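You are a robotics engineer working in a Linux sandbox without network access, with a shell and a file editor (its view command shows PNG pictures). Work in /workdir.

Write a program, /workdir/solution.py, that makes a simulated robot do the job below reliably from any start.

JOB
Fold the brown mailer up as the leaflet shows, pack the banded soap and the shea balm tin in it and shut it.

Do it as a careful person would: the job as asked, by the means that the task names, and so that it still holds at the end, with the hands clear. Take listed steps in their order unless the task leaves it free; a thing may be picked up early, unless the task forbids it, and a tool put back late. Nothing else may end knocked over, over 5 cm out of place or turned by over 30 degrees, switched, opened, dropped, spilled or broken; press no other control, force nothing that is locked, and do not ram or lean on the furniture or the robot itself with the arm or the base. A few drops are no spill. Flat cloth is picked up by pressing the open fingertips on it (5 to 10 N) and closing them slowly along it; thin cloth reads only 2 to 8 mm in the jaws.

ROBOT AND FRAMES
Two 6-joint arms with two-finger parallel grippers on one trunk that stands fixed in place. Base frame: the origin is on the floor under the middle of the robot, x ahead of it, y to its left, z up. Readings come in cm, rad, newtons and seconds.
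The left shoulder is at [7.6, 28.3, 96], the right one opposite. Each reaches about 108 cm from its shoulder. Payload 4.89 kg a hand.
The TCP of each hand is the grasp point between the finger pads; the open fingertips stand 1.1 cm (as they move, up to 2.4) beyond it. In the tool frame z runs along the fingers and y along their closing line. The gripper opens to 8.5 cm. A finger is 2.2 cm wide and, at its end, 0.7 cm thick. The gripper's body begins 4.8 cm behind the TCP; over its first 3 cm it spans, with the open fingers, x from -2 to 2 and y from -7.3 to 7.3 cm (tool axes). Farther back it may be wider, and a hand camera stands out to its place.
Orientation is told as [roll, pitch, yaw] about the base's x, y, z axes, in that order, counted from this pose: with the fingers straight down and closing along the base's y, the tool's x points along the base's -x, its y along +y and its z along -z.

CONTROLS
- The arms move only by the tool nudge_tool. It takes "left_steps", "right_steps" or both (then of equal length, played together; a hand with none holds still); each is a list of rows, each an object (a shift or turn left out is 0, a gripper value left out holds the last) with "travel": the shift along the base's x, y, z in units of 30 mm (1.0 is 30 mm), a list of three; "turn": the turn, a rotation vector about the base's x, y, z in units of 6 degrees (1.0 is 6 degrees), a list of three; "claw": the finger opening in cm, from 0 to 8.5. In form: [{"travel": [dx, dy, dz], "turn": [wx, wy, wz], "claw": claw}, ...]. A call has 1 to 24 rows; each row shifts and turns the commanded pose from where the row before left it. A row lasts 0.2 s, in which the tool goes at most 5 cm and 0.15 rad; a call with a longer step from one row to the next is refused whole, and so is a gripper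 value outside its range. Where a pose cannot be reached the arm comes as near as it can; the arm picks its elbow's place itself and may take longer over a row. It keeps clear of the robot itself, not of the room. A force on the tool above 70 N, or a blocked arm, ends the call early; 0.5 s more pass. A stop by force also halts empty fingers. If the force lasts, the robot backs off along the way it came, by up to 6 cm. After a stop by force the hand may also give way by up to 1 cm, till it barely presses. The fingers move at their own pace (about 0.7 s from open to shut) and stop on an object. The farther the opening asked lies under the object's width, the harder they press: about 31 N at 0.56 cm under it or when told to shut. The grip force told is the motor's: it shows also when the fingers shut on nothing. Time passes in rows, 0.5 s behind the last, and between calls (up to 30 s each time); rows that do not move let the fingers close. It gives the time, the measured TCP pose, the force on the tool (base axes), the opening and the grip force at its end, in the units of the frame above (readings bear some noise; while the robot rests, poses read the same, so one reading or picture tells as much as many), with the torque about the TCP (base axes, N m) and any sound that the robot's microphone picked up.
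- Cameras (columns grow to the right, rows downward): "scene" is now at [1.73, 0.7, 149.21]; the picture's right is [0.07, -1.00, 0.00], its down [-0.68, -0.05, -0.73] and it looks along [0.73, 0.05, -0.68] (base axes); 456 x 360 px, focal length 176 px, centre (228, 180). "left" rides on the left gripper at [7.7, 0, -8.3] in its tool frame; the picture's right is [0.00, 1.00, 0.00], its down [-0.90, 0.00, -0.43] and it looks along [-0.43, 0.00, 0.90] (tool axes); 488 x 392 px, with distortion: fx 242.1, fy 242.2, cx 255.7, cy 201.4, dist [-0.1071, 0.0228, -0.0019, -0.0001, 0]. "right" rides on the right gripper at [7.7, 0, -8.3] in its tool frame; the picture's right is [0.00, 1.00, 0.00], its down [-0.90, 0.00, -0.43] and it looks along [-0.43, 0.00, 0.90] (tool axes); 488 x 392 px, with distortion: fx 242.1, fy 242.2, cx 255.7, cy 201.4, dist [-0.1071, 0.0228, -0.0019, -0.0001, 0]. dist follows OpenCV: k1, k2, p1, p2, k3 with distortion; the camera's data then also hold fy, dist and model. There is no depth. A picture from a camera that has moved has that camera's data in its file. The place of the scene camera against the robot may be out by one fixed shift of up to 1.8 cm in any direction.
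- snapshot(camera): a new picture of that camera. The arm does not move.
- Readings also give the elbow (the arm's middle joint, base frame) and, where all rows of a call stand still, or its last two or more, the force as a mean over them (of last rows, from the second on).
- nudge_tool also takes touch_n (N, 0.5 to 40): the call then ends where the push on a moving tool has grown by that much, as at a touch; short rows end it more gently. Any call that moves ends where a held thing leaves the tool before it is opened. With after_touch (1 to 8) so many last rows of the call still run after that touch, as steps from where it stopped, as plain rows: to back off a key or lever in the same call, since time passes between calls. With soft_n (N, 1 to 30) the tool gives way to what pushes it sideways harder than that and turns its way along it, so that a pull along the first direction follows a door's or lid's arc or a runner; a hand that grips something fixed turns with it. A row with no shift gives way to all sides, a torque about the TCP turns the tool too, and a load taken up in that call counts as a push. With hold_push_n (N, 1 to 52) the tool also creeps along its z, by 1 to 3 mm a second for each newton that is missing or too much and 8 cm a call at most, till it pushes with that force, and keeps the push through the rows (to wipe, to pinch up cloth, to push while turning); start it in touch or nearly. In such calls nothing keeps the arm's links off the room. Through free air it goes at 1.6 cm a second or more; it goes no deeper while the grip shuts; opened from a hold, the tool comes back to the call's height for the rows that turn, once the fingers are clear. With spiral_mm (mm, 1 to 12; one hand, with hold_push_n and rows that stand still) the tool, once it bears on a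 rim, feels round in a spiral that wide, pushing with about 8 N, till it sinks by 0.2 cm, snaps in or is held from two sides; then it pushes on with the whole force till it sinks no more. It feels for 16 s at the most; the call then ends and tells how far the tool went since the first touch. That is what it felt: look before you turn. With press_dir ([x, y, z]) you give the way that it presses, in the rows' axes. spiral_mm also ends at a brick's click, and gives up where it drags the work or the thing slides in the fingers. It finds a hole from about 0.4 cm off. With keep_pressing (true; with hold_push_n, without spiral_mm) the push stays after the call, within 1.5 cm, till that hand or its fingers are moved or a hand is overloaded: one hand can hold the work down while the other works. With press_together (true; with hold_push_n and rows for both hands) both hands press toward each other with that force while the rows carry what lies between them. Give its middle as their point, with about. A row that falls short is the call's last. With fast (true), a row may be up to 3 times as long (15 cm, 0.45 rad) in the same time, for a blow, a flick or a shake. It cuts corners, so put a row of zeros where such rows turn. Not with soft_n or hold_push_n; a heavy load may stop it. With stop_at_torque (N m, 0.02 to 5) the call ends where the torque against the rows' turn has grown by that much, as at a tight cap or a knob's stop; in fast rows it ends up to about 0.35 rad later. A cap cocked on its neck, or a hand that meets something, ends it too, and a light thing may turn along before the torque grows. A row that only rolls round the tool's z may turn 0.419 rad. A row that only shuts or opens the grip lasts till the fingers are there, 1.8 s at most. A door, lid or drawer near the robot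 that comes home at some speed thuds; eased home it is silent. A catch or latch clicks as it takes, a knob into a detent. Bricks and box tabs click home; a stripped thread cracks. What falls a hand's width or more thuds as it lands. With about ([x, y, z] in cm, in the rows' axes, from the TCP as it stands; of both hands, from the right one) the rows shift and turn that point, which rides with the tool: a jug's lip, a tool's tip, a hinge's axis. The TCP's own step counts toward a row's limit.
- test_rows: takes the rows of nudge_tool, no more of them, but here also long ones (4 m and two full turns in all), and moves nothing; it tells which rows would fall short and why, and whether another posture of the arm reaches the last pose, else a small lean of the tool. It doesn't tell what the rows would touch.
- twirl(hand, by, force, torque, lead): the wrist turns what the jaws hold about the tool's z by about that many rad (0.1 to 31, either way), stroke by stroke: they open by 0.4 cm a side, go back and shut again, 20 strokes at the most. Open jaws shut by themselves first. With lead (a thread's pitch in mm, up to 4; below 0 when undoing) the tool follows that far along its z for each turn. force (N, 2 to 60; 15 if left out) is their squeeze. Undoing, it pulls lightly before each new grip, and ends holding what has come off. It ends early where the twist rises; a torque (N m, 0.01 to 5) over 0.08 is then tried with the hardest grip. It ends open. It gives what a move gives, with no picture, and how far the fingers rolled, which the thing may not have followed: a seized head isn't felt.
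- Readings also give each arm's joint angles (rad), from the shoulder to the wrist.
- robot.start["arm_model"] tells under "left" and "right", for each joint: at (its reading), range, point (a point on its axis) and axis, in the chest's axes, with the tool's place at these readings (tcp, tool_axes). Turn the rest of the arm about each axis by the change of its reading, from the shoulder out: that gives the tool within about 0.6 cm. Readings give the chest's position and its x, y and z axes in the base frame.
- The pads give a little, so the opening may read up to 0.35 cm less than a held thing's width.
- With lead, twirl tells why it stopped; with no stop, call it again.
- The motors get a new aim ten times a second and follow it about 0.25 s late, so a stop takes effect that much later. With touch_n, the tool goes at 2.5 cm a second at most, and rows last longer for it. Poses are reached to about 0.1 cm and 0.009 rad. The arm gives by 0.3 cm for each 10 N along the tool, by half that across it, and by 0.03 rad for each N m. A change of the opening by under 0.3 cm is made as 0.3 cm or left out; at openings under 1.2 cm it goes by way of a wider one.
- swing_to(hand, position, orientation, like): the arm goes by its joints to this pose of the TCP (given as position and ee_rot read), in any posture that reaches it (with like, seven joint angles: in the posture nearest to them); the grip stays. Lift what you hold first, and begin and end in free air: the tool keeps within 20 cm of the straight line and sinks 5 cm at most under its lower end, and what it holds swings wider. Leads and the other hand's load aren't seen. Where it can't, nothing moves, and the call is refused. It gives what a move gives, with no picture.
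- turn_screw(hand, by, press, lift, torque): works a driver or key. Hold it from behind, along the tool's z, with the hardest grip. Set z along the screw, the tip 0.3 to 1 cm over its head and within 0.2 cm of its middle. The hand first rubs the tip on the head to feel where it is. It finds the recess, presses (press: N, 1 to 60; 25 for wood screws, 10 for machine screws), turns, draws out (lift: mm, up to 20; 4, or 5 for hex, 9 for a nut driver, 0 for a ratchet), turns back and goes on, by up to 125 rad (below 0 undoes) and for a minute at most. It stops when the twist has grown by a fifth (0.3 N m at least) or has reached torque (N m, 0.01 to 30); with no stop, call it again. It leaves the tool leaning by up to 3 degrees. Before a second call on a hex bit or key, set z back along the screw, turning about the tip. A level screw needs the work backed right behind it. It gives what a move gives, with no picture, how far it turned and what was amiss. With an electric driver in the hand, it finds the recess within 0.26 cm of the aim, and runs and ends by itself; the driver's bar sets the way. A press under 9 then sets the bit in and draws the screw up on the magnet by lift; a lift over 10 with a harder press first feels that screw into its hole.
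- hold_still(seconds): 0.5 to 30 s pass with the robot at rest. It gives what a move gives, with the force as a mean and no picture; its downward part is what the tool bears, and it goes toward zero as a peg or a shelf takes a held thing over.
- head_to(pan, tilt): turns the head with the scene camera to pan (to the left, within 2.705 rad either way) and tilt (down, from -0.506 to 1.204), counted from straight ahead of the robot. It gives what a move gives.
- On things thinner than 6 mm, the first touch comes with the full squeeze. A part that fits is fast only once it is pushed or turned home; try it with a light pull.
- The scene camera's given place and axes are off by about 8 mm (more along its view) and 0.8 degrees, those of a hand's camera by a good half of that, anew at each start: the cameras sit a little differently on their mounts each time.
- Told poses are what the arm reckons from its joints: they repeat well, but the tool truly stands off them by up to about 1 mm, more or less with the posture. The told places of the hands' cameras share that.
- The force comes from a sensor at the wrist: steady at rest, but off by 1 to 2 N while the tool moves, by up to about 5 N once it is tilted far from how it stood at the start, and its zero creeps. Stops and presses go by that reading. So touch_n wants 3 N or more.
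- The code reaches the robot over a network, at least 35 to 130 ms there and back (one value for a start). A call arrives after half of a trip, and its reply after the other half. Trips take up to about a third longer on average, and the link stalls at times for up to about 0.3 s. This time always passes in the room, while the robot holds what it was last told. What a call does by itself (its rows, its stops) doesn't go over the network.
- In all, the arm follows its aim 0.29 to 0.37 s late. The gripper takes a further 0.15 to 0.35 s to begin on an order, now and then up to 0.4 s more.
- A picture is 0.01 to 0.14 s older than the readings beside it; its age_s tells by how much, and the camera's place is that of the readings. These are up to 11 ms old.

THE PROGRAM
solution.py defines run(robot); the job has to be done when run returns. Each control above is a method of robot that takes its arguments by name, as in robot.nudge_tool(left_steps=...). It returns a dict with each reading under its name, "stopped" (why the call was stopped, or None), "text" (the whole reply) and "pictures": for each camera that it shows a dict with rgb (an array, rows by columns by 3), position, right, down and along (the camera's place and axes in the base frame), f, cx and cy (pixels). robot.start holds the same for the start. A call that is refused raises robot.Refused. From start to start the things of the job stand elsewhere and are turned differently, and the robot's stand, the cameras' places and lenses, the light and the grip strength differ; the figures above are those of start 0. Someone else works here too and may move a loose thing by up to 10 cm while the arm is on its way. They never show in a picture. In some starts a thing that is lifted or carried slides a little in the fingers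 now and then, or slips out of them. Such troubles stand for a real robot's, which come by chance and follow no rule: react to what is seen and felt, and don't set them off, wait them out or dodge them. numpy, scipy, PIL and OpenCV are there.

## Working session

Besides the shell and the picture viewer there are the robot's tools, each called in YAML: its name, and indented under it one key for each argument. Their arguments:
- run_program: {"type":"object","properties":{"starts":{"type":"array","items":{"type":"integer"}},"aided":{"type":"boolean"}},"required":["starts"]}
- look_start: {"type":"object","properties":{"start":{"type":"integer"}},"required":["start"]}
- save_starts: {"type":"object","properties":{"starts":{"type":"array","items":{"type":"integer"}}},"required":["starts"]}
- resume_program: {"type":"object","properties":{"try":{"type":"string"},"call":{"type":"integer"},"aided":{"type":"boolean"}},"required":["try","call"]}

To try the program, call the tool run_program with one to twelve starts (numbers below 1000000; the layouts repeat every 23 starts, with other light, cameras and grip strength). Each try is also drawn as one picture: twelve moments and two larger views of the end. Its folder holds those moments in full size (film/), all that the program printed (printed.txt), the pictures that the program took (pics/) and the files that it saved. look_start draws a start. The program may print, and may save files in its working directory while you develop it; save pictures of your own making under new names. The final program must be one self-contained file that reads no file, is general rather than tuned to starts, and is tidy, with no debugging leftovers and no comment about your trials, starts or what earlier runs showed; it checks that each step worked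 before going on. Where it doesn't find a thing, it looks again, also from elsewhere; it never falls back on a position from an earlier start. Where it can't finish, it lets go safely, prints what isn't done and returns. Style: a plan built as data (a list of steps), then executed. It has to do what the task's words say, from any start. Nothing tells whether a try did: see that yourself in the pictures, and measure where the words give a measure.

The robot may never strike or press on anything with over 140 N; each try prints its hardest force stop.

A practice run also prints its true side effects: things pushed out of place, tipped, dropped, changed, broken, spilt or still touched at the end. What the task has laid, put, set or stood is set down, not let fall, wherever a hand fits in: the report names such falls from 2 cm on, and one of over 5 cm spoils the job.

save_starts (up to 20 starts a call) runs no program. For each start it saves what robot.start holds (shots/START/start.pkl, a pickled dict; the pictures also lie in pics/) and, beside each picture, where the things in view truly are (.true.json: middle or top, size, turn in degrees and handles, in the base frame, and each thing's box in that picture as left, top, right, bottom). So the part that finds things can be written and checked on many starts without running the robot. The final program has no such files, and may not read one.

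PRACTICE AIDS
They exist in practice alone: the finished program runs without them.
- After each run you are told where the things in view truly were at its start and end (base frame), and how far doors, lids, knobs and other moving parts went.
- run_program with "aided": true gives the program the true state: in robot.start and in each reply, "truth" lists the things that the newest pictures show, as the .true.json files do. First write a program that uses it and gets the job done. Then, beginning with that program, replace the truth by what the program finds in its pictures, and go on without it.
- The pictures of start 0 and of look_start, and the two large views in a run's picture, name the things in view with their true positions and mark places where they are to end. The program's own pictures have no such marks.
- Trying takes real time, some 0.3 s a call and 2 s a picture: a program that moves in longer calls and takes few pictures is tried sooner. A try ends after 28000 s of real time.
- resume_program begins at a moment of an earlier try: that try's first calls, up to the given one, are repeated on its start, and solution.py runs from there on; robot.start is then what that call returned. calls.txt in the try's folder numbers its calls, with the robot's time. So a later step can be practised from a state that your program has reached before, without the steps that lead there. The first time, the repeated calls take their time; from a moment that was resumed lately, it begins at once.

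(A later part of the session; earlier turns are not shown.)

```bash
cd /workdir && cat src/e_folds.py src/f_plan.py
```

```text
# ---------------------------------------------------------------- steps: holding the mailer

def require_pinched(job, side, layers):
    require(abs(job.width(side) - layers * CARD) < 0.12 + 0.08 * layers, "the fingers missed the card")


def press_on(job, side, point, axes, way_in):
    """Hold the mailer down at a point with the shut fingers."""
    contact = Pose(vec(*point) + (abs(axes[2]) @ (1.1, 0.7, 0)) * Z, axes)
    job.approach(side, [contact.moved(*offset) for offset in (*way_in, 0.5 * Z)])
    job.move(side, [contact.moved(0, 0, -1.3)], stride=0.5)
    require(job.push(side) > 5, "the fingers do not bear on the mailer")


def pinch(job, side, pose, way_in, layers):
    job.approach(side, [pose.opened(4).moved(*offset).via(mirror(side)) for offset in way_in])
    job.work_side(side, [pose] * 7)
    require_pinched(job, side, layers)
    require(job.sees_unmoved(side), "the mailer has been moved")
    job.work_side(side, [pose.moved(0, 0, -0.5)])
    job.holder = side


def hold_tuck(job):
    pose = Pose(vec(4.3, TUCK_HINGE + 2.2, CARD / 2), pointing(heading(225), heading(-45)))
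    pose = pose.via(folding("tuck", job.state))
    outward = -6 * pose.axes[:, 2]
    pinch(job, NEAR, pose, [outward + (4, -6, 2), outward, 0 * outward], layers=1)


def hold_front_wall(job):
    pose = Pose(vec(4, -WALL_HINGE, 3.4), leaning(0, 45, 0))
    pinch(job, FAR, pose, [(0, -2.2, 7), (0, -1.8, 2.2), (0, -0.5, 0)], layers=1)
    job.state["front"] = 90


def hold_side_wall(job, side, height=3.3):
    pose = Pose(vec(8.47, -0.8, height), leaning(270, 22, 270))
    pinch(job, side, pose, [(6, -6, 9), (0, -2.5, 5.5), (0, 0, 0)], layers=3)


def let_go(job):
    side, job.holder = job.holder, None
    job.move(side, [job.here(side).moved(0, 0, 0.4)])
    job.set_claw(side, 4)
    pose = job.here(side).moved(0, 0, 3).backed(3.5)
    job.move(side, [pose, pose.moved(12 * side, -7, 2)])


def draw_to_station(job):
    goal = job.table @ job.station
    change = np.linalg.inv(job.frame) @ goal
    grip, layers = job.here(job.holder), round(job.width(job.holder) / CARD)
    way = [grip.via(part_of(change, share)) for share in sweep(0, 1, 0.17)]
    job.move(job.holder, [pose.moved(0, 0, 0.5) for pose in way] + way[-1:])
    require_pinched(job, job.holder, layers)
    job.state.update(x=goal[0, 3], y=goal[1, 3], yaw=bearing(goal[:, 1]) - 90)


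def turn_mailer(job, yaws, depths):
    """Slide the held mailer round to another station."""
    goal = station(job, yaws, depths)
    if abs(bearing(goal[:, 0]) - bearing(job.station[:, 0])) > 8:
        job.station = goal
        draw_to_station(job)


def bring_back(job):
    """Find the partly folded mailer anew and, if it has been moved, draw it back."""
    for _ in range(3):
        refind_mailer(job)
        if job.at_station():
            return
        if ("inner", NEAR) in job.state:
            hold_side_wall(job, NEAR, height=4.1)
        else:
            hold_tuck(job)
        try:
            draw_to_station(job)
        finally:
            let_go(job)
    raise Trouble("the mailer does not come back to its place")


# ---------------------------------------------------------------- steps: folding

UPRIGHT = {"front": 90, "back": 90}


def confirm(job, side, folds, leeway, round_by=55, least_tilt=20):
    """See that folds stand at these angles. The near camera also measures the mailer's place anew."""
    picture = job.look_at_mailer((3 * side, 1, 6), 38, 270 + round_by * side, side=side, least_tilt=least_tilt)
    before = {fold: job.state.get(fold, 0) for fold in folds}
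    state = fit_mailer(picture, {**job.state_for(side), **folds}, before)
    require(Edges(picture, state, 3).agreement(state) > 0.4, "the mailer does not look as it should")
    seen = {fold: seen_angle(picture, {**state, fold: folds[fold]}, fold) for fold in folds}
    right = all(abs(seen[fold] - folds[fold]) <= leeway for fold in folds)
    job.state.update(folds if right else seen, lid=state["lid"])
    if side == NEAR:
        job.state.update({key: state[key] for key in PLACE})
    require(right, "the fold does not stand as it should")


def press_on_base(job, way_in):
    """The far hand lies low, so that the lid can swing over it."""
    homeward = by_yaw(job, -60, -70)
    press_on(job, FAR, (2.5, -4, CARD), leaning(homeward, by_yaw(job, 65, 60), homeward), way_in)


def behind(panel, point, axes, angles, gap=0):
    """Shut fingers that lie against the outer face of a panel, at a point of the flat blank."""
    fold = folding(panel, angles)
    x, y, z = -fold[:3, 2] @ axes
    bulk = max(1.1 * abs(x) + 0.7 * abs(y), 0.8 * abs(x) + 1.3 * abs(y) + 0.6 * z)
    return Pose(apply(fold, vec(*point, -bulk - gap)), axes)


def raise_back_wall(job):
    """Tip the blank over the table's edge, pinch the wing that rises, and swing the wall up by it.

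    The wing is lifted a little meanwhile, which keeps the lid from buckling at its hinge."""
    def fork(angle):
        twist = np.interp(angle, (0, 60), (0, by_yaw(job, 42, 16)))
        pose = Pose(vec(-11, 16.3, CARD / 2), pointing(heading(-twist), heading(camera_side - twist)))
        wing = np.interp(angle, (50, 150), (40, by_yaw(job, -15, -25)))
        pose = pose.backed(-1.5).via(folding(("wing", NEAR), {"back": angle, ("wing", NEAR): wing}))
        return pose.moved(0, 0, np.interp(angle, (0, 45, 135), (0, 0.6, 1)))

    for camera_side in (270, 90):
        if job.arms.can_roll(job.near, [fork(angle).via(job.frame) for angle in sweep(0, 135, 10)]):
            break
    point, axes = vec(by_yaw(job, 7.3, 2.5), -10, CARD), leaning(-60, 50, -60)
    toe = Pose(point - 1.1 * axes[:, 0], axes)
    lever, wing_lever = job.on_table(apply(job.frame, vec(point, (-11, 16.3, 0))))[:, 1]
    jaws = fork(0).moved(0, -9 / wing_lever, 3.2).opened(7.5)
    job.move_both({FAR: [toe.moved(3, 0, 9), toe.moved(0, 0, 2), toe.moved(0, 0, 0.6)],
                   NEAR: [jaws.moved(-6, 0, 9), jaws.moved(-6, 0, 2), jaws.moved(-5, 0, 0)]})
    job.move(FAR, [toe.moved(0, 0, 4.5 * lever / wing_lever - 0.3)], stride=0.25)
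    job.move(NEAR, [jaws], stride=1.5)
    job.move(NEAR, [jaws.opened(0)] * 7)
    job.move_both({FAR: [toe.moved(0, 0, 0.2), toe.moved(0, 0, 1.5)], NEAR: [fork(0)] * 2}, stride=0.5)
    require_pinched(job, NEAR, layers=1)
    press_on_base(job, [(0, 0, 1.2)])
    require(job.sees_unmoved(NEAR), "the mailer has been moved")
    job.move(NEAR, [fork(angle) for angle in sweep(0, 135, 6.2)])
    job.move(NEAR, [fork(angle) for angle in sweep(135, 75, 6)])
    require_pinched(job, NEAR, layers=1)
    job.set_claw(NEAR, 4)
    job.move(NEAR, [job.here(NEAR).backed(7)])
    job.state.update(back=62, lid=0)


def crease_back_wall(job):
    """Bend the back wall far over and keep it there, so that it springs back to upright."""
    def finger(angle):
        axes = leaning(140, np.interp(angle, (80, 150), (45, 15)), 140)
        return behind("back", (-4, 9.9), axes, {"back": angle})

    if job.push(FAR) < 10:
        press_on_base(job, [(2, -4, 3), (0, 0, 2)])
    job.move(NEAR, [finger(60).moved(*offset) for offset in ((-13, 2, 6), (-11, 4, 1), (0, 3, 0))])
    job.move(NEAR, [finger(angle) for angle in (*sweep(60, 140, 10), *sweep(145, 180, 5))])
    job.arms.wait(12)
    job.move(NEAR, [finger(angle) for angle in sweep(177, 80, 12.2)] + [finger(80).moved(-12, 3, 5)])
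    lifted_off = job.here(FAR).moved(0, 0, 3)
    job.move_both({FAR: [lifted_off, lifted_off.moved(by_yaw(job, 7, 12), by_yaw(job, -8, -3), 3)],
                   NEAR: [Pose(vec(-19, 7, 12), leaning(165, 35, 165)), Pose(vec(-22, -2, 16), leaning(200, 30, 200))]})
    job.state.update({"lid": -8, ("wing", NEAR): 8, ("back ear", NEAR): -44, ("back ear", FAR): -44})
    confirm(job, NEAR, {"back": 96}, leeway=9)


def raise_front_wall(job):
    """Scoop the front wall up from under the table's edge, and bend it well past upright."""
    def finger(angle):
        axes = leaning(homeward, np.interp(angle, (30, 140), (by_yaw(job, 60, 56), 35)), homeward)
        return behind("front", (u, -9.45), axes, {"front": angle})

    u, homeward = by_yaw(job, 5, 2.5), by_yaw(job, -70, -57)
    press_on(job, NEAR, (u - 7, 2.4, CARD), leaning(226, 23, 260), [(-2, -3, 15), (0, -0.5, 8)])
    job.move(FAR, [finger(0).moved(*offset) for offset in ((2, -3.6, 4), (2, -3.5, -1.2), (0, 0, -1.2))])
    job.move(FAR, [finger(angle) for angle in (*sweep(0, 150, 10), *[150] * 6)])
    job.move(FAR, [finger(angle) for angle in sweep(145, 55, 15)] + [finger(55).moved(5, -4, 7)])
    lifted_off = job.here(NEAR).moved(0, -0.5, 9)
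    job.move(NEAR, [lifted_off, lifted_off.moved(-2, -3, 7)])
    confirm(job, NEAR, {"front": 72, "back": 93}, leeway=18)


def fold_ears(job, side):
    """Sweep each ear in far past square and keep it there, so that it stays square."""
    for ear, end, lean, start in (("front ear", -1, (-15, 0), -10), ("back ear", 1, (5, -25), -48)):
        def finger(angle, gap=0):
            axes = leaning(np.interp(angle, (0, 90), lean), 45, 270)
            return behind((ear, FAR), (12.1, 6.6 * end), axes, {**UPRIGHT, (ear, FAR): angle}, gap)

        way_in = [finger(start, 2).moved(*offset) for offset in ((6, -1, 5), (4.5, 0.5, 2), (0, 0, 0))]
        job.work_side(side, way_in + [finger(angle) for angle in sweep(start, 160, 14)])
        job.arms.wait(5)
        job.work_side(side, [finger(angle) for angle in (140, 115, 90, 60)] + [finger(60).moved(5, 0, 3)])
    confirm(job, side, {("front ear", side): 90, ("back ear", side): 90, "back": 88}, leeway=30, round_by=85)


def roll_side(job, side):
    """Stand the outer wall up and roll the inner wall over the ears."""
    def jaws(u, z, tilt, claw=4.6):
        """Open fingers, placed by the tip of the outer one."""
        tip = vec(u, 0, z) + claw / 2 * vec(-cos(tilt), 0, sin(tilt))
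        return Pose(tip, leaning(0, tilt, 270), claw)

    def lifting(angle):
        return jaws(SIDE_HINGE + 9 * cos(angle), 9 * sin(angle), 50)

    seated = job.here(-side)
    tipped = seated.moved(0, 0, 0.5).via(turn(Y, -7 * side, vec(-SIDE_HINGE * side, 0, 0)))
    job.move_both({side: [jaws(24, z, 50).via(mirror(side)) for z in (9, 0.9)], -side: [seated, tipped]})
    job.work_side(side, [jaws(17.8, 0.9, 50)], stride=1.5)
    job.move(-side, [seated], stride=0.4)
    job.work_side(side, [lifting(angle) for angle in sweep(10, 98, 8)])
    job.work_side(side, [lifting(angle) for angle in sweep(90, 45, 15)] + [jaws(21, 9.5, 50), jaws(23, 3, 50)])
    job.work_side(side, [jaws(16, 3, 50), jaws(12, 4.8, 50)], stride=1)
    job.work_side(side, [jaws(9, 4.8, 50)], stride=0.6)
    job.work_side(side, [jaws(9, 4.8, tilt) for tilt in sweep(43, 0, 7.2)])
    job.work_side(side, [jaws(9, 3.8, 0, 3.5)] * 2 + [jaws(9, z, 0, 3.1) for z in (2.8, 2.2, 1.6, 1.1)])
    job.work_side(side, [jaws(9, 1.2, 0, 2.4)] * 2)
    job.work_side(side, [jaws(9, 1.3, 0, 1.7)] * 2)
    job.work_side(side, [jaws(8.62, 1.3, 0, 0.3)])
    require_pinched(job, side, layers=3)
    job.set_claw(side, 3)
    job.work_side(side, [jaws(9.9, 7.3, 0, 3)])


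def lock_side(job, side):
    """Press on the rolled wall, harder if need be, until its tab clicks into the base."""
    def finger(z):
        return Pose(vec(8.2, 0, z), leaning(0, 0, 270))

    locked = sum(("inner", other) in job.state for other in SIDES)
    job.work_side(side, [finger(7.3)] * 5)
    for depth in (5.4, 5.0, 4.7):
        job.work_side(side, [finger(z) for z in (*sweep(6.6, depth, 0.3), depth, depth, 7.3)])
        if job.arms.clicks > locked:
            break
    job.work_side(side, [finger(9), finger(11).moved(6, -5, 0)])
    require(job.arms.clicks > locked, "the tab did not click home")
    job.state.update({(part, side): 90 for part in ("outer", "top", "inner")}, back=89.5)


def fold_wing(job, side):
    """Stroke a wing in with one finger, then squeeze it onto the lid between both.

    The finger works low down, where it has little leverage on the lid's own hinge."""
    axes = pointing(heading(220), heading(-50))

    def jaws(out, up, claw=4):
        """Open fingers, placed by where the front one meets the wing, counted from its hinge."""
        tip = vec(WING_HINGE + 0.7 + out, 13.3, CARD / 2 + up - claw / 2)
        return Pose(tip, axes, claw).via(folding("lid", job.state))

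    job.work_side(side, [jaws(11, 8), jaws(10, 2), jaws(8, -2.5), jaws(3.5, -2.5)])
    job.work_side(side, [jaws(3.5 * cos(angle), 3.5 * sin(angle) - 0.7) for angle in sweep(0, 90, 15)]
                  + [jaws(out, 2.8) for out in sweep(-0.7, -2.8, 0.71)])
    job.work_side(side, [jaws(-2.8, claw - CARD / 2, claw) for claw in (3, 2.3, 1.8, 1.3, 1.3)])
    job.arms.wait(4)
    job.work_side(side, [jaws(out, 2.8) for out in (*[-2.8] * 4, -1.5, 0, 3, 6, 9)] + [jaws(11, 10)])
    confirm(job, side, {("wing", side): 93}, leeway=25, round_by=35)


def fold_tuck(job):
    """Pinch the tuck flap and bend it forward while the lid gives way backward."""
    def grip(lid, tuck):
        pose = Pose(vec(-4, TUCK_HINGE + 2, CARD / 2), pointing(-Y, -X))
        return pose.via(folding("tuck", {**UPRIGHT, "lid": lid, "tuck": tuck}))

    lid = job.state["lid"]
    jaws = grip(lid, 0).opened(6)
    job.move(NEAR, [jaws.backed(6).moved(-14, -4, 0), jaws.backed(6), jaws])
    job.move(NEAR, [grip(lid, 0)] * 6)
    require_pinched(job, NEAR, layers=1)
    job.move(NEAR, [grip(lid + share * (-52 - lid), share * 108) for share in sweep(0, 1, 0.07)])
    job.arms.wait(4)
    job.move(NEAR, [grip(-25 - 27 * share, 62 + 46 * share) for share in sweep(1, 0, 0.2)])
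    jaws = grip(-25, 62).opened(4)
    job.move(NEAR, [jaws] * 4 + [jaws.backed(7)])
    confirm(job, NEAR, {"lid": -25, "tuck": 60}, leeway=20)


def shut_lid(job):
    """Push the lid over with one finger, squeeze the tuck flap in with the other, and press."""
    def jaws(lid, claw, tilt):
        """Open fingers, placed by where the rear one bears on the lid."""
        rear = apply(folding("lid", {**UPRIGHT, "lid": lid}), vec(-1, TUCK_HINGE - 3.3, 0))
        return Pose(rear - claw / 2 * vec(0, cos(tilt), sin(tilt)), leaning(270, tilt, 180), claw)

    def corner(lid, tuck):
        return jaws(lid, 6.6 * cos(tuck / 2) + 0.25, lid + tuck / 2 - 90)

    start = jaws(min(job.state["lid"], 0), 8.5, -15)
    job.move(NEAR, [jaws(-25, 8.5, 0).moved(-3, -2, 12)])
    press_on(job, FAR, (9.15, -1, 5.95), leaning(300, 22, 0), [(10, -8, 9), (3, -2, 5)])
    job.move(NEAR, [start.moved(0, 3, 8), start.moved(0, 2.5, 0)])
    job.move(NEAR, [start] + [jaws(lid, 8.5, -15) for lid in sweep(0, 54, 5)])
    job.move(NEAR, [jaws(54, claw, -15) for claw in np.repeat(sweep(8.1, 5.9, 0.45), 3)])
    require(job.sees_unmoved(NEAR, lid=50), "the mailer has been moved")
    job.move(NEAR, [corner(lid, tuck) for lid, tuck in np.linspace((54, 62), (51, 115), 22)])
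    require(job.width(NEAR) < 4.4, "the tuck flap did not bend")
    job.move(NEAR, [corner(lid, 115) for lid in sweep(53, 68, 3)])
    job.move(NEAR, [jaws(*stage) for stage in np.linspace((69, 3.8, 30), (76, 6, 10), 10)])
    job.move(NEAR, [jaws(lid, 6, 10) for lid in sweep(78, 93, 2)])
    job.arms.wait(10)
    job.move(NEAR, [jaws(lid, 6, 10) for lid in sweep(90, 75, 3)] + [jaws(75, 6, 10).moved(-4, 0, 9)])
    lifted_off = job.here(FAR).moved(0, 0, 5)
    job.move(FAR, [lifted_off, lifted_off.moved(10, -8, 6)])
    confirm(job, NEAR, {"lid": 90, "tuck": 90}, leeway=4, round_by=75, least_tilt=40)


# ---------------------------------------------------------------- the plan

class Step(NamedTuple):
    """Before another try, or if the mailer is off its station, regain sets things to rights."""
    name: str
    action: Callable
    arguments: tuple = ()
    tries: int = 1
    regain: Callable = None


PLAN = [
    Step("find the mailer", spot_blank),
    Step("measure the mailer and the table", survey, tries=3),
    Step("clear the mailer's way", clear_away, tries=6),
    Step("slide the mailer to the table's edge", slide_blank, tries=4, regain=clear_away),
    Step("lay the soap and the tin ready", lay_ready, tries=6),
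    Step("check the mailer's place", slide_blank, tries=2, regain=clear_away),
    Step("raise the back wall", raise_back_wall, tries=3, regain=slide_blank),
    Step("crease the back wall", crease_back_wall, tries=3, regain=bring_back),
    Step("raise the front wall", raise_front_wall, tries=3, regain=bring_back),
    Step("hold the front wall", hold_front_wall, tries=3, regain=bring_back),
    Step("turn the near side to its hand", turn_mailer, FOR_NEAR_SIDE),
    Step("fold the near ears in", fold_ears, (NEAR,), tries=2),
    Step("roll the near side", roll_side, (NEAR,)),
    Step("lock the near side", lock_side, (NEAR,)),
    Step("let the front wall go", let_go),
    Step("hold the near side", hold_side_wall, (NEAR,), tries=3, regain=bring_back),
    Step("turn the far side to its hand", turn_mailer, FOR_FAR_SIDE),
    Step("fold the far ears in", fold_ears, (FAR,), tries=2),
    Step("roll the far side", roll_side, (FAR,)),
    Step("lock the far side", lock_side, (FAR,)),
    Step("fold the far wing", fold_wing, (FAR,), tries=2),
    Step("slide the mailer back onto the table", turn_mailer, FOR_PACKING),
    Step("let the near side go", let_go),
    Step("hold the far side", hold_side_wall, (FAR,), tries=3, regain=bring_back),
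    Step("fold the near wing", fold_wing, (NEAR,), tries=2),
    Step("fold the tuck flap", fold_tuck),
    Step("let the far side go", let_go),
    Step("make room for packing", rest_hand, (FAR,)),
    Step("pack the soap", pack, (SOAP,), tries=5, regain=bring_back),
    Step("pack the tin", pack, (TIN,), tries=5, regain=bring_back),
    Step("shut the lid", shut_lid, tries=4, regain=bring_back),
]


def withdraw(job, side):
    """Set down what a hand at the work bears, open it and draw it back along its fingers."""
    if not job.state or job.here(side).tip[2] > 22:
        return
    with suppress(Trouble, job.robot.Refused):
        if side == NEAR and job.carrying:
            job.carrying = False
            job.move(side, [job.here(side).moved(0, 0, -job.here(side).tip[2])], touch_n=4)
        job.set_claw(side, min(job.width(side) + 2, 8.5))
        pose = job.here(side).backed(6)
        job.move(side, [pose, pose.moved(0, 0, 5)], stride=1.5)


def attempt(job, step):
    for count in range(step.tries):
        try:
            if step.regain and (count or not job.at_station()):
                step.regain(job)
            step.action(job, *step.arguments)
            return True
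        except (Trouble, job.robot.Refused) as trouble:
            print(f"{step.name}: {trouble}")
            for side in sorted(SIDES, key=job.push):
                if side != job.holder:
                    withdraw(job, side)
    return False


def run(robot):
    job = Job(robot)
    for index, step in enumerate(PLAN):
        if not attempt(job, step):
            if job.holder:
                withdraw(job, job.holder)
            print("Not done: " + "; ".join(rest.name for rest in PLAN[index:]))
            return
    print("The mailer is folded, packed and shut.")
```

```bash
cd /workdir && cat src/b_vision.py; cat dev/hook.py dev/build.py dev/both.py
```

```text
# ---------------------------------------------------------------- seeing

MOUNT = tuple(("mount", axis) for axis in range(6))
PLACE = ("x", "y", "yaw")
DARK = -1.35


class Look(NamedTuple):
    """How a thing is told from above: a colour, the shape that bears it and that shape's height."""
    colour: tuple
    leeway: tuple
    polygons: list
    height: float
    cell: float
    yaws: range


BLANK = Look((0.16, 0.235, -0.5), (0.09, 0.12, 0.6), [panel.corners for panel in PANELS.values()],
             CARD, 0.8, range(-180, 180, 4))
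BAND = Look((-0.25, 0.25, -0.75), (0.18, 0.18, 0.85),
            [vec((-1.35, -2.5), (1.35, -2.5), (1.35, 2.5), (-1.35, 2.5))], 2.0, 0.2, range(0, 180, 3))
LABEL = Look((0.28, 0.05, -0.45), (0.14, 0.1, 0.85),
             [vec(*[1.9 * heading(angle)[:2] for angle in range(0, 360, 20)])], 1.8, 0.2, range(1))


class Picture:
    """A picture in colours relative to white: log of red to green, green to blue, brightness.

    Unless the camera's colour cast is given, the brightest parts are taken to be white."""

    def __init__(self, shot, cast=None):
        self.shot = shot
        self.told = shift(*shot["position"])
        self.told[:3, :3] = np.column_stack([shot["right"], shot["down"], shot["along"]])
        logs = np.log(cv2.GaussianBlur(np.float32(shot["rgb"]), (0, 0), 0.7) + 6)
        red, green, blue = cv2.split(logs)
        colours = np.dstack([red - green, green - blue, green])
        white = np.median(colours[green >= np.percentile(green, 70)], axis=0)
        self.cast = cast or tuple(white[:2])
        self.colours = colours - np.float32([*self.cast, white[2]])
        redness, yellowness, brightness = cv2.split(self.colours)
        brown = (redness > 0.08) & (yellowness > np.maximum(redness, 0.13))
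        self.card = np.where(brown, 1, -1 * (brightness > -1))

    def camera(self, state):
        """The camera's place, corrected for how it sits on its mount."""
        error = vec(*[state.get(key, 0) for key in MOUNT])
        return self.told @ shift(*error[:3]) @ turn(unit(error[3:]), np.linalg.norm(error[3:]))

    def pixels(self, points, state):
        seen = apply(np.linalg.inv(self.camera(state)), points)
        x, y = np.moveaxis(np.clip(seen[..., :2] / np.maximum(seen[..., 2:], 0.1), -2, 2), -1, 0)
        k1, k2, p1, p2, k3 = self.shot.get("dist", np.zeros(5))
        r2 = x * x + y * y
        gain = 1 + r2 * (k1 + r2 * (k2 + r2 * k3)) + 2 * (p1 * y + p2 * x)
        column = self.shot["f"] * (x * gain + p2 * r2) + self.shot["cx"]
        row = self.shot.get("fy", self.shot["f"]) * (y * gain + p1 * r2) + self.shot["cy"]
        return np.stack([column, row], axis=-1)

    def at_pixels(self, pixels):
        """The colours at a table of pixels; all beyond the picture is dark."""
        return cv2.remap(self.colours, np.float32(pixels), None, cv2.INTER_LINEAR,
                         borderValue=(0, 0, 2 * DARK))

    def at(self, points, state):
        return self.at_pixels(self.pixels(points, state))


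def likeness(colours, look):
    return np.float32(np.exp(-(((colours - look.colour) / look.leeway) ** 4).sum(axis=-1)))


def level_mesh(xs, ys):
    return lifted(np.dstack(np.meshgrid(xs, ys)), 0)


def level_grid(centre, radius, cell):
    steps = cell * np.arange(-round(radius / cell), round(radius / cell) + 1)
    return centre + level_mesh(steps, steps)


def filled(shape, polygons, fineness=4):
    """How much of each pixel the polygons cover."""
    mask = np.zeros((shape[0] * fineness, shape[1] * fineness), np.uint8)
    for polygon in polygons:
        cv2.fillPoly(mask, [np.int32(np.round((polygon + 0.5) * fineness - 0.5))], 255)
    return np.float32(cv2.resize(mask, (shape[1], shape[0]), interpolation=cv2.INTER_AREA)) / 255


class Find(NamedTuple):
    score: float
    place: np.ndarray
    yaw: float


def search(picture, look, centre, radius, state):
    """The best match for a thing that lies within radius of centre; 1 is a perfect score."""
    half = int(max(span(polygon).max() for polygon in look.polygons) / look.cell) + 7
    grid = level_grid(centre, radius + half * look.cell, look.cell)
    evidence = likeness(picture.at(grid + look.height * Z, state), look)
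    finds = []
    for yaw in look.yaws:
        polygons = [polygon @ turn(Z, -yaw)[:2, :2] / look.cell + half for polygon in look.polygons]
        inside = filled((2 * half + 1,) * 2, polygons)
        around = cv2.dilate(inside, cv2.getStructuringElement(cv2.MORPH_ELLIPSE, (11, 11))) - inside
        stencil = inside / inside.sum() - around / around.sum()
        _, score, _, (column, row) = cv2.minMaxLoc(cv2.matchTemplate(evidence, stencil, cv2.TM_CCORR))
        finds.append(Find(score, grid[row + half, column + half], yaw))
    return max(finds, key=lambda find: find.score)


def silhouette(picture, state):
    frame = placing(state)
    polygons = [apply(frame @ folding(name, state), lifted(panel.corners, CARD / 2))
                for name, panel in PANELS.items()]
    return filled(picture.colours.shape, [picture.pixels(points, state) for points in polygons], 1)


def overlap(picture, state):
    """Of the pixels that the mailer would cover, how many more look like card than do not."""
    return (silhouette(picture, state) * picture.card).sum()


def fit_roughly(picture, state, free):
    """Change the free entries of a state until the mailer covers what looks like card."""
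    best = overlap(picture, state)
    for stride, key, sign in product((2, 2, 1, 1, 0.5, 0.5, 0.25), free, (-1, 1)):
        step = sign * stride * (1 if key in tuple("xyz") else 4)
        for _ in range(6):
            trial = {**state, key: state[key] + step}
            score = overlap(picture, trial)
            if score <= best + 5:
                break
            state, best = trial, score
    return state


def seen_angle(picture, state, fold):
    """The angle of a fold that suits the picture best; of equals, the nearest to the state's."""
    def score(angle):
        return overlap(picture, {**state, fold: angle}) - abs(angle - state[fold])

    return max(range(-48, 111, 3), key=score)


class Edges:
    """Where a picture shows the outline of the mailer, sought near where a state has it."""

    def __init__(self, picture, state, reach):
        self.picture = picture
        self.points, tangents = {}, {}
        for name, (points, normals) in RIMS.items():
            eye = (np.linalg.inv(placing(state) @ folding(name, state)) @ picture.camera(state))[:3, 3]
            far_face = np.sign(((eye - points) * normals).sum(axis=1)) * np.sign(eye[2])
            self.points[name] = points - np.outer(far_face, CARD / 2 * Z)
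            tangents[name] = self.points[name] + 0.1 * np.cross(normals, Z)
        self.owners = [name for name, points in self.points.items() for _ in points]
        expected = self.project(self.points, state)
        self.normals = unit(self.project(tangents, state) - expected)[:, ::-1] * [1, -1]
        offsets = sweep(-reach - 2, reach + 2, 0.5)
        lines = np.float32(expected[:, None] + offsets[:, None] * self.normals[:, None])
        covered = cv2.remap(silhouette(picture, state), lines, None, cv2.INTER_LINEAR)
        sense = covered[:, offsets < -2.5].mean(axis=1) - covered[:, offsets > 2.5].mean(axis=1)
        self.normals *= np.sign(sense)[:, None]
        colours = picture.at_pixels(expected[:, None] + offsets[:, None] * self.normals[:, None])
        inner, outer = colours[:, :4].mean(axis=1), colours[:, -4:].mean(axis=1)
        self.visible = (abs(sense) > 0.9) & (np.minimum(inner, outer)[:, 2] > DARK)
        self.found = (self.visible & (span(inner - BLANK.colour) < 0.11) & (span(outer) < 0.11)
                      & (colours[..., 2].min(axis=1) > DARK - 0.3))
        tint = np.exp(colours[..., 2] / 2) * colours[..., :2].sum(axis=-1)
        tint -= tint[:, -4:].mean(axis=1, keepdims=True)
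        share = np.clip(2 * tint / np.maximum(tint[:, :4].mean(axis=1, keepdims=True), 0.01) - 0.5, 0, 1)
        self.seen = expected + (offsets[0] - 0.25 + 0.5 * share.sum(axis=1))[:, None] * self.normals

    def project(self, points, state):
        frame = placing(state)
        placed = [apply(frame @ folding(name, state), points[name]) for name in points]
        return self.picture.pixels(np.vstack(placed), state)

    def misses(self, state):
        """By how many pixels the seen outline lies outside that of a state."""
        return ((self.seen - self.project(self.points, state)) * self.normals).sum(axis=1)

    def agreement(self, state, names=PANELS):
        """The share of these panels' visible outline that lies where a state has it."""
        asked = self.visible & [owner in names for owner in self.owners]
        return (asked & self.found & (abs(self.misses(state)) < 2.5)).sum() / max(asked.sum(), 8)


def fit_finely(pictures, state, free):
    """Change the free entries of a state until the mailer's outline fits all the pictures."""
    before = vec(*[state.get(key, 0) for key in free])
    leeway = vec(*[0.15 if key in MOUNT else 3 for key in free])
    values = before
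    for reach in (8, 4, 3):
        outlines = [Edges(picture, state, reach) for picture in pictures]

        def errors(guess):
            trial = {**state, **dict(zip(free, guess))}
            misses = [edges.misses(trial)[edges.found] for edges in outlines]
            return np.concatenate([*misses, (guess - before) / leeway])

        values = least_squares(errors, values, loss="soft_l1", f_scale=0.7, max_nfev=15).x
        state = {**state, **dict(zip(free, values))}
    return state


def fit_mailer(picture, state, *variants):
    """Fit the mailer's place and its lid's angle to a picture.

    If they come out far from the state's, search widely, also with these other folds."""
    def coverage(trial):
        return overlap(picture, trial)

    def fitted(start):
        free = ("lid", *PLACE)
        return fit_finely([picture], fit_roughly(picture, start, free), free)

    fits = [fitted(state)]
    if apart(placing(state), placing(fits[0])) > 1.2 or abs(fits[0]["lid"] - state["lid"]) > 10:
        for folds in ({}, *variants):
            shifted = [{**state, **folds, "x": state["x"] + x, "y": state["y"] + y}
                       for x, y in product(range(-12, 13, 3), repeat=2)]
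            fits.append(fitted(fit_roughly(picture, max(shifted, key=coverage), PLACE)))
    return max(fits, key=lambda fit: coverage(fit) * Edges(picture, fit, 3).agreement(fit))


def has_moved(picture, state):
    """Whether a picture, even a close one, shows the mailer well off a state's place."""
    fit = fit_roughly(picture, state, PLACE)
    gain = overlap(picture, fit) - overlap(picture, state)
    return apart(placing(state), placing(fit)) > 2 and gain > 0.2 * overlap(picture, fit)


def brightening(picture, grid, state):
    """For each row of a grid, how far along it darker grey before it meets lighter grey after it."""
    colours = picture.at(grid, state)
    grey = (span(colours) < 0.1) & (colours[..., 2] > DARK)
    rise = np.clip(colours[4:, :, 2] - colours[:-4, :, 2], -0.12, 0.12) / 0.12
    return np.pad((rise * (grey[4:] & grey[:-4])).mean(axis=1), 2)


def find_table_edge(pictures, state, shoulders):
    """The table's frame: x runs along its front edge, y inward, z up from its top."""
    centre = placing(state)[:3, 3]
    depths = sweep(-32, 6, 0.2)
    grid = level_mesh(sweep(-40, 40, 0.5), depths)

    def best_line(yaw):
        frame = shift(*centre) @ turn(Z, yaw)
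        contrast = np.mean([brightening(each, apply(frame, grid), state) for each in pictures], axis=0)
        contrast = np.convolve(contrast, np.ones(3) / 3, "same")
        contrast *= depths > apply(np.linalg.inv(frame), shoulders)[:, 1].max()
        return contrast.max(), yaw, frame @ shift(0, depths[contrast.argmax()], 0)

    yaw = state["yaw"]
    for leeway, step in ((65, 1), (1, 0.2)):
        lines = map(best_line, sweep(yaw - leeway, yaw + leeway, step))
        score, yaw, table = max(lines, key=lambda line: line[0])
    require(score > 0.12, "the table's edge is not to be seen")
    return table


def bare_room(picture, grid, state):
    """For each point of a level grid, the distance to the nearest that is not plain white."""
    colours = cv2.blur(picture.at(grid, state), (2, 2))
    ripple = cv2.morphologyEx(colours[..., 2], cv2.MORPH_GRADIENT, np.ones((3, 3)))
    bare = (span(colours) < 0.1) & (colours[..., 2] > -0.6) & (ripple < 0.12)
    bare = cv2.medianBlur(np.uint8(bare), 3)
    return cv2.distanceTransform(bare, cv2.DIST_L2, 5) * span(grid[0, 1] - grid[0, 0])


# ---- dev hook
import sys, pickle, time, json, base64
LOG = open('log.txt', 'w')
def log(*a): print(*a, file=LOG); LOG.flush()
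SHORT = {'front wall':'F','back wall':'B','lid':'L','tuck flap':'T','left outer wall':'lo','left wall top':'lt','left inner wall':'li','right outer wall':'ro','right wall top':'rt','right inner wall':'ri','left front ear':'lfe','right front ear':'rfe','left back ear':'lbe','right back ear':'rbe','left lid wing':'lw','right lid wing':'rw'}
class Spy:
    def __init__(s, r, n): s.r = r; s.start = r.start; s.Refused = r.Refused; s.n = n; s.shown = {}; s.job = None; s.was = {}; s.shots = []
    def __getattr__(s, name):
        def call(**k):
            f = sys._getframe(1); who = []
            while f:
                if f.f_code.co_name not in ('<lambda>', 'move', 'move_both', 'work_side', 'snap', 'wait', 'set_claw', 'look_at_mailer', 'look_at_table'): who.append(f'{f.f_code.co_name}:{f.f_lineno}')
                f = f.f_back
            if getattr(s.r, 'dry', 0) is True: s.r.tag = who[0] + '<' + who[1]; s.r.job = s.job
            o = getattr(s.r, name)(**k); s.n += 1; j = s.job; t = f"#{s.n} {who[0][:6]}{who[0][who[0].index(':'):]}"
            if not j or not j.state: return o
            inv = np.linalg.inv(j.frame); T = {x['name']: x for x in o.get('truth', [])}
            if name == 'snapshot': t += ' snap'; s.shots.append(dict(n=s.n, who=who[:3], state=dict(j.state), truth=T, shot=o['pictures'][k['camera']], near=k['camera'] == j.near))
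            else:
                for side, h in j.hands.items():
                    moving = any(np.abs(r['travel'] + r['turn']).max() > 1e-6 or 'claw' in r for r in k.get(h + '_steps', [])); F = inv[:3, :3] @ o[h + '_force']; w = o[h + '_gripper_width']
                    if moving:
                        R = Rotation.from_euler('xyz', o[h + '_ee_rot']).as_matrix() @ HAND_DOWN
                        t += ' %s(%.1f %.1f %.1f)' % ('NF'[side > 0], *apply(inv, o[h + '_position'] + finger_overhang(w) * R[:, 2])) + (f' w{w:.2f}' if w > 0.02 else '')
                    if np.linalg.norm(F) > 3.5: t += ' %s[%.0f %.0f %.0f]' % ('nf'[side > 0], *F)
            if 'brown mailer' in T:
                m = T['brown mailer']; d = vec(*apply(inv, vec(*m['centre']))[:2], (m['yaw'] - j.state['yaw'] + 180) % 360 - 180, m['tilt'])
                if (abs(d - s.was.get('m', 0)) > (0.15, 0.15, 1.1, 1.1)).any(): t += ' OFF(%.1f %.1f y%.0f t%d)' % tuple(d); s.was['m'] = d
            for n in ('banded soap', 'shea balm tin'):
                if n in T and np.linalg.norm(vec(*T[n]['centre']) - s.was.get(n, 0)) > 0.35:
                    s.was[n] = T[n]['centre']; t += ' %s(%.1f %.1f %.1f y%d t%d)' % (n.split()[-1], *apply(inv, vec(*T[n]['centre'])), (T[n]['yaw'] - j.state['yaw']) % 180, T[n]['tilt'])
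            for n, v in SHORT.items():
                if 'brown mailer ' + n in T:
                    a = T['brown mailer ' + n]['now']
                    if abs(a - s.shown.get(v, 0)) > 1.4: t += f' {v}={a:.0f}'; s.shown[v] = a
            extra = [l for l in o['text'].split('\n') if l and name != 'snapshot' and not l.startswith(('clock', 'left_', 'right_', 'chest', 'head', 'left joints', 'right joints', 'stops so far'))]
            log(t, *['touch' if 'as much as was' in e else 'LEFT-TOOL' if 'left the tool' in e else e[:150] for e in extra])
            return o
        return call
def run(robot):
    t0 = time.time(); first, n, saved = pickle.loads(base64.b64decode(RESUME)) if RESUME else (0, 0, None)
    spy = Spy(robot, n)
    if saved:
        spy.start = {**saved.pop('start'), **robot.start}; aim = saved.pop('aim')
        first = [s.name for s in PLAN].index(first)
    job = spy.job = Job(spy)
    if saved:
        job.__dict__.update(saved); job.items = {k: Find(*v) for k, v in job.items.items()}; job.arms.aim = {h: Pose(*p) for h, p in aim.items()}
    marks = {}; globals()['print'] = lambda *a, **k: (__import__('builtins').print(*a, **k), k or log('PRINT', *a))
    try:
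        for index, step in list(enumerate(PLAN))[first:]:
            d = {k: v for k, v in job.__dict__.items() if k not in ('robot', 'arms')}
            d.update(items={k: tuple(v) for k, v in job.items.items()}, aim={h: tuple(p) for h, p in job.arms.aim.items()},
                     start={k: v for k, v in {**spy.start, **job.arms.reply}.items() if k not in ('pictures', 'truth')})
            marks[index] = pickle.dumps((step.name, spy.n, d)); log(f'== {index} {step.name} (call {spy.n})')
            if index == STOP: break
            if not attempt(job, step): log('FAILED'); break
            if step.action is survey: log('z %.2f' % job.state['z'], 'work', job.work[:2, 3].round(1), round(bearing(job.work[:, 0])), 'span', job.free_span, 'near', job.near)
        else: log('DONE')
    finally:
        if getattr(robot, 'dry', 0) is not True: pickle.dump(marks, open('marks.pkl', 'wb')); pickle.dump(spy.shots, open('shots.pkl', 'wb'))
        log('end', ' '.join(f'{k}={v:.0f}' for k, v in spy.shown.items()), 'real %.0f s' % (time.time() - t0))
"""build.py [final] | [stop=N] [from=RUN:STEP] [extra=file]"""
import sys, glob, pickle, base64
a = dict(x.split('=') if '=' in x else (x, 1) for x in sys.argv[1:])
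s = ''.join(open(f).read() for f in sorted(glob.glob('/workdir/src/*.py')))
if 'final' not in a:
    r = ''
    if 'from' in a:
        d, i = a['from'].split(':'); m = pickle.load(open(f'/workdir/runs/{d}/marks.pkl', 'rb'))[int(i)]; r = base64.b64encode(m).decode(); print('resume', d, pickle.loads(m)[:2])
    s += open('/workdir/dev/hook.py').read() + f"STOP = {a.get('stop', -1)}\nRESUME = {r!r}\n" + (open(a['extra']).read() if 'extra' in a else '')
open('/workdir/solution.py', 'w').write(s)

_su = Job.sees_unmoved
def sees_unmoved(job, side, **folds):
    r = _su(job, side, **folds); log('UNMOVED', r)
    if sys._getframe(1).f_code.co_name in ('pinch', 'shut_lid'): job.arms.snap(job.hands[-side])
    t = {x['name']: x for x in job.arms.reply['truth']}.get('brown mailer')
    return t is None or span(vec(*t['centre']) - job.frame[:3, 3]) < 2
Job.sees_unmoved = sees_unmoved
```

```bash
cd /workdir && ls runs | tail -12; dev/seg.sh runs/051_start13 3 4 2>/dev/null | head -90 || true; cat dev/seg.sh
```

```text
048_start7
049_start7
050_start12
050_start13
050_start16
050_start21
050_start4
051_start12
051_start13
051_start16
051_start21
051_start4
#!/bin/bash
# seg.sh RUN FROM TO
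awk -v a=$2 -v b=$3 '/^==/{s=$2} s>=a && s<=b' /workdir/runs/$1/log.txt | grep -v "snap$" | sed -E 's/ [a-z_:]+:?[0-9]?:([0-9]+) / L\1 /' | cut -c1-170
```

```bash
cd /workdir; dev/seg.sh 051_start13 3 3 | head -80; echo; dev/seg.sh 051_start4 3 3 | head -40
```

```text
== 3 slide the mailer to the table's edge (call 43)
#44 L738 N(0.0 2.5 36.4)
#46 L1175 N(-14.9 6.7 0.1) n[-2 0 6]
#47 L1176 N(-14.0 6.1 0.0) OFF(0.8 -0.0 y-0 t0) touch
#48 L1178 N(-14.5 6.1 5.8)
#49 L738 N(-0.1 2.6 36.1)
#51 L1175 N(-14.7 6.7 0.0) n[-2 -0 6] OFF(-0.1 0.1 y-0 t0)
#52 L1176 N(-13.9 6.1 0.0) n[2 0 3] OFF(0.9 -0.1 y-0 t0) touch
#53 L1178 N(-14.4 6.1 5.8)
#54 L738 N(-0.1 2.5 36.1)
#56 L1175 N(-14.6 -6.9 0.1) n[-1 1 4] OFF(-0.1 0.0 y-1 t0)
#57 L1176 N(-14.9 -4.1 0.1) OFF(-0.4 1.1 y-5 t0)
#58 L1178 N(-14.8 -4.5 5.9)
#59 L738 N(0.0 2.6 36.5)
#61 L1175 N(14.6 6.8 0.0) OFF(-0.1 0.1 y-0 t0)
#62 L1176 N(12.9 -1.8 0.0) n[-0 3 3] OFF(-2.6 -3.2 y-19 t0)
#63 L1178 N(13.0 -1.6 5.9)
#64 L738 N(-0.1 2.5 36.5)
#66 L1175 N(-14.6 -6.8 0.1) OFF(-0.2 -0.0 y0 t0) stopped in row 15 (left hand): the force on the tool passed its limit at 70 N (the readings are from after the stop); the
PRINT slide the mailer to the table's edge: stopped in row 15 (left hand): the force on the tool passed its limit at 70 N (the readings are from after the stop); the comm
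#67 L1550 N(-14.6 -6.8 0.1) w2.01 OFF(0.2 0.1 y1 t0)
#68 L1552 N(-14.7 -6.8 11.0) w2.01
#69 L738 N(-17.3 29.9 16.7)
#71 L738 N(-26.7 37.8 16.8)
#73 L738 N(-0.0 2.6 36.4)
#75 L1175 N(-14.6 -6.9 0.0) n[-2 -1 4] OFF(-0.2 0.0 y0 t0)
#76 L1176 N(-14.4 -6.7 0.1) n[1 2 3] touch
#77 L1178 N(-14.7 -7.2 5.9)
#78 L738 N(0.0 2.4 36.3)
#80 L1175 N(-14.7 -6.8 0.1) n[-2 -0 6]
#81 L1176 N(-14.5 -6.6 0.1) touch
#82 L1178 N(-14.8 -7.1 5.8)
#83 L738 N(0.0 2.4 36.1)
#85 L1175 N(-14.6 -6.8 0.0) n[-1 -1 4]
#86 L1176 N(-14.3 -6.6 0.1) touch
#87 L1178 N(-14.6 -7.0 5.8)
#88 L738 N(-0.1 2.4 36.2)
#90 L1175 N(-14.6 -6.9 0.1) n[-1 -0 8]
#91 L1176 N(-14.4 -6.6 0.1) touch
#92 L1178 N(-14.7 -7.1 5.8)
#93 L738 N(-0.0 2.4 36.1)
#95 L1175 N(-14.7 -6.8 0.0) n[-2 0 6]
#96 L1176 N(-14.4 -6.6 0.1) n[1 2 4] touch
#97 L1178 N(-14.7 -7.0 5.9)
#98 L738 N(-0.1 2.5 36.2)
#100 L1175 N(-14.6 -6.9 0.1) n[-2 -0 7]
#101 L1176 N(-14.2 -6.6 0.1) n[1 3 4] touch
#102 L1178 N(-14.6 -7.0 5.9)
#103 L738 N(-0.1 2.4 36.1)
#105 L1175 N(-14.6 -6.8 0.1) n[-1 0 5]
#106 L1176 N(-14.4 -6.5 0.1) touch
#107 L1178 N(-14.6 -7.0 5.8)
#108 L738 N(-0.0 2.4 36.2)
#110 L1175 N(-14.7 -6.9 0.1) stopped in row 15 (left hand): the force on the tool passed its limit at 70 N (the readings are from after the stop); the commanded pose is n
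PRINT slide the mailer to the table's edge: stopped in row 15 (left hand): the force on the tool passed its limit at 70 N (the readings are from after the stop); the comm
#111 L1550 N(-14.7 -6.9 0.1) w2.01 OFF(0.2 0.1 y0 t0)
#112 L1552 N(-14.7 -6.9 11.1) w2.01
#113 L738 N(-17.4 30.0 16.7)
#115 L738 N(-26.3 38.6 16.8)
#117 L738 N(0.1 2.5 36.4)
#119 L1175 N(-14.7 -6.8 0.1) n[-3 -0 8] OFF(-0.1 -0.0 y-1 t0)
#120 L1176 N(-14.3 -6.5 0.0) n[1 3 6] touch
#121 L1178 N(-14.7 -7.0 5.7)
#122 L738 N(-0.1 2.4 36.2)
#124 L1175 N(-14.6 -6.8 0.1) n[-1 1 7]
#125 L1176 N(-14.5 -6.6 0.0) n[1 3 4] touch
#126 L1178 N(-14.8 -7.2 5.8)
#127 L738 N(-0.1 2.3 36.1)
#129 L1175 N(-14.7 -6.8 0.0) n[-2 0 6]
#130 L1176 N(-14.5 -6.6 0.0) n[-0 3 2] touch
#131 L1178 N(-14.7 -7.0 5.8)
#132 L738 N(-0.0 2.4 36.2)
#134 L1175 N(-14.7 -6.9 0.1) n[-2 0 7]
#135 L1176 N(-14.4 -6.6 0.0) touch
#136 L1178 N(-14.6 -7.0 5.8)
#137 L738 N(0.0 2.5 36.3)
#139 L1175 N(-14.7 -6.8 0.0) n[-2 0 8]
#140 L1176 N(-14.4 -6.6 0.0) n[1 3 6] touch
#141 L1178 N(-14.7 -7.0 5.7)
#142 L738 N(-0.1 2.4 36.2)

== 3 slide the mailer to the table's edge (call 42)
#43 L738 N(-0.0 2.4 36.4)
#45 L1175 N(14.6 6.9 0.1)
#46 L1176 N(6.7 -3.4 0.1) n[0 2 4] OFF(-8.5 -3.7 y-24 t0)
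#47 L1178 N(7.0 -3.1 6.0)
#48 L738 N(-0.1 2.6 36.5)
#50 L1175 N(-14.7 -6.9 -0.0) n[-0 -2 4] OFF(-0.0 -0.1 y-0 t0)
#51 L1176 N(-14.4 -6.6 0.0) OFF(-0.0 0.1 y-1 t0) touch
#52 L1178 N(-14.5 -6.9 6.0)
#53 L738 N(-0.0 2.6 36.4)
#55 L1175 N(-14.6 -6.8 0.0) n[-2 -2 6] OFF(-0.0 -0.1 y-0 t0)
#56 L1176 N(-14.5 -6.7 0.0) touch
#57 L1178 N(-14.6 -7.1 6.0)
#58 L738 N(-0.1 2.5 36.3)
#60 L1175 N(-14.6 -6.8 0.0) n[-1 -1 5]
#61 L1176 N(-14.1 -5.3 0.0) OFF(0.1 0.8 y-3 t0) touch
#62 L1178 N(-14.1 -5.7 5.9)
#63 L738 N(0.0 2.5 36.3)
#65 L1175 N(-14.7 -6.8 0.0) n[-1 -0 6] OFF(-0.0 -0.1 y0 t0)
#66 L1176 N(-14.3 -6.6 0.0) OFF(-0.0 0.1 y0 t0) touch
#67 L1178 N(-14.3 -7.0 6.0)
#68 L738 N(-0.0 2.5 36.4)
#70 L1175 N(-14.7 -6.8 0.0) n[-1 -1 6]
#71 L1176 N(-14.4 -6.5 0.0) touch
#72 L1178 N(-14.4 -7.0 6.0)
#73 L738 N(-0.0 2.5 36.4)
#75 L1175 N(-14.7 -6.8 -0.0) n[-0 -1 4] OFF(-0.0 -0.1 y0 t0)
#76 L1176 N(-12.1 -3.5 0.0) OFF(2.4 2.6 y-2 t0) touch
#77 L1178 N(-12.3 -3.9 5.8)
#78 L738 N(-0.0 2.5 36.3)
#80 L1175 N(-14.6 -6.8 0.0) n[0 -2 6] OFF(-0.0 -0.1 y1 t0)
#81 L1176 N(-14.4 -6.5 0.0) OFF(-0.0 0.1 y-0 t0) touch
#82 L1178 N(-14.4 -6.9 6.0)
#83 L738 N(-0.0 2.6 36.4)
#85 L1175 N(-14.7 -6.9 0.0) n[-1 -2 6] OFF(-0.1 -0.1 y0 t0)
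#86 L1176 N(-14.2 -4.1 0.0) n[0 2 4] OFF(0.2 1.4 y-5 t0) touch
#87 L1178 N(-14.2 -4.6 5.8)
#88 L738 N(0.0 2.3 36.1)
#90 L1175 N(-14.7 -6.7 0.0) n[-0 -1 4] OFF(-0.0 -0.1 y0 t0)
#91 L1176 N(-12.7 -4.4 0.0) n[-1 -2 3] OFF(1.3 1.5 y-2 t0)
```

```bash
cd /workdir && ls runs/051_start13 runs/051_start13/film | head -40; grep -h "^66\b\|^110\b" runs/051_start13/calls.txt | cut -c1-600; for r in 045 046 047 048 049 050 051; do for d in runs/${r}_start*; do echo -n "$d: "; awk '/^==/{s=$3} s=="slide" || s=="check"' $d/log.txt | grep -c "touch"; done; done
```

```text
runs/051_start13:
calls.txt
film
film.png
log.txt
marks.pkl
pics
printed.txt
shots.pkl
solution.py

runs/051_start13/film:
00_0s.png
01_27s.png
02_54s.png
03_72s.png
04_100s.png
05_132s.png
06_167s.png
07_210s.png
08_266s.png
09_314s.png
10_392s.png
11_472s.png
66 145.2 s nudge_tool
110 229.6 s nudge_tool
runs/045_start12: 0
runs/045_start21: 0
runs/045_start23: 0
runs/045_start4: 0
runs/045_start7: 0
runs/045_start9: 0
runs/046_start21: 0
runs/047_start12: 0
runs/047_start13: 0
runs/047_start16: 0
runs/047_start21: 0
runs/047_start4: 0
runs/047_start7: 0
runs/048_start7: 0
runs/049_start7: 0
runs/050_start12: 0
runs/050_start13: 2
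runs/050_start16: 0
runs/050_start21: 0
runs/050_start4: 0
runs/051_start12: 0
runs/051_start13: 31
runs/051_start16: 0
runs/051_start21: 1
runs/051_start4: 8
```

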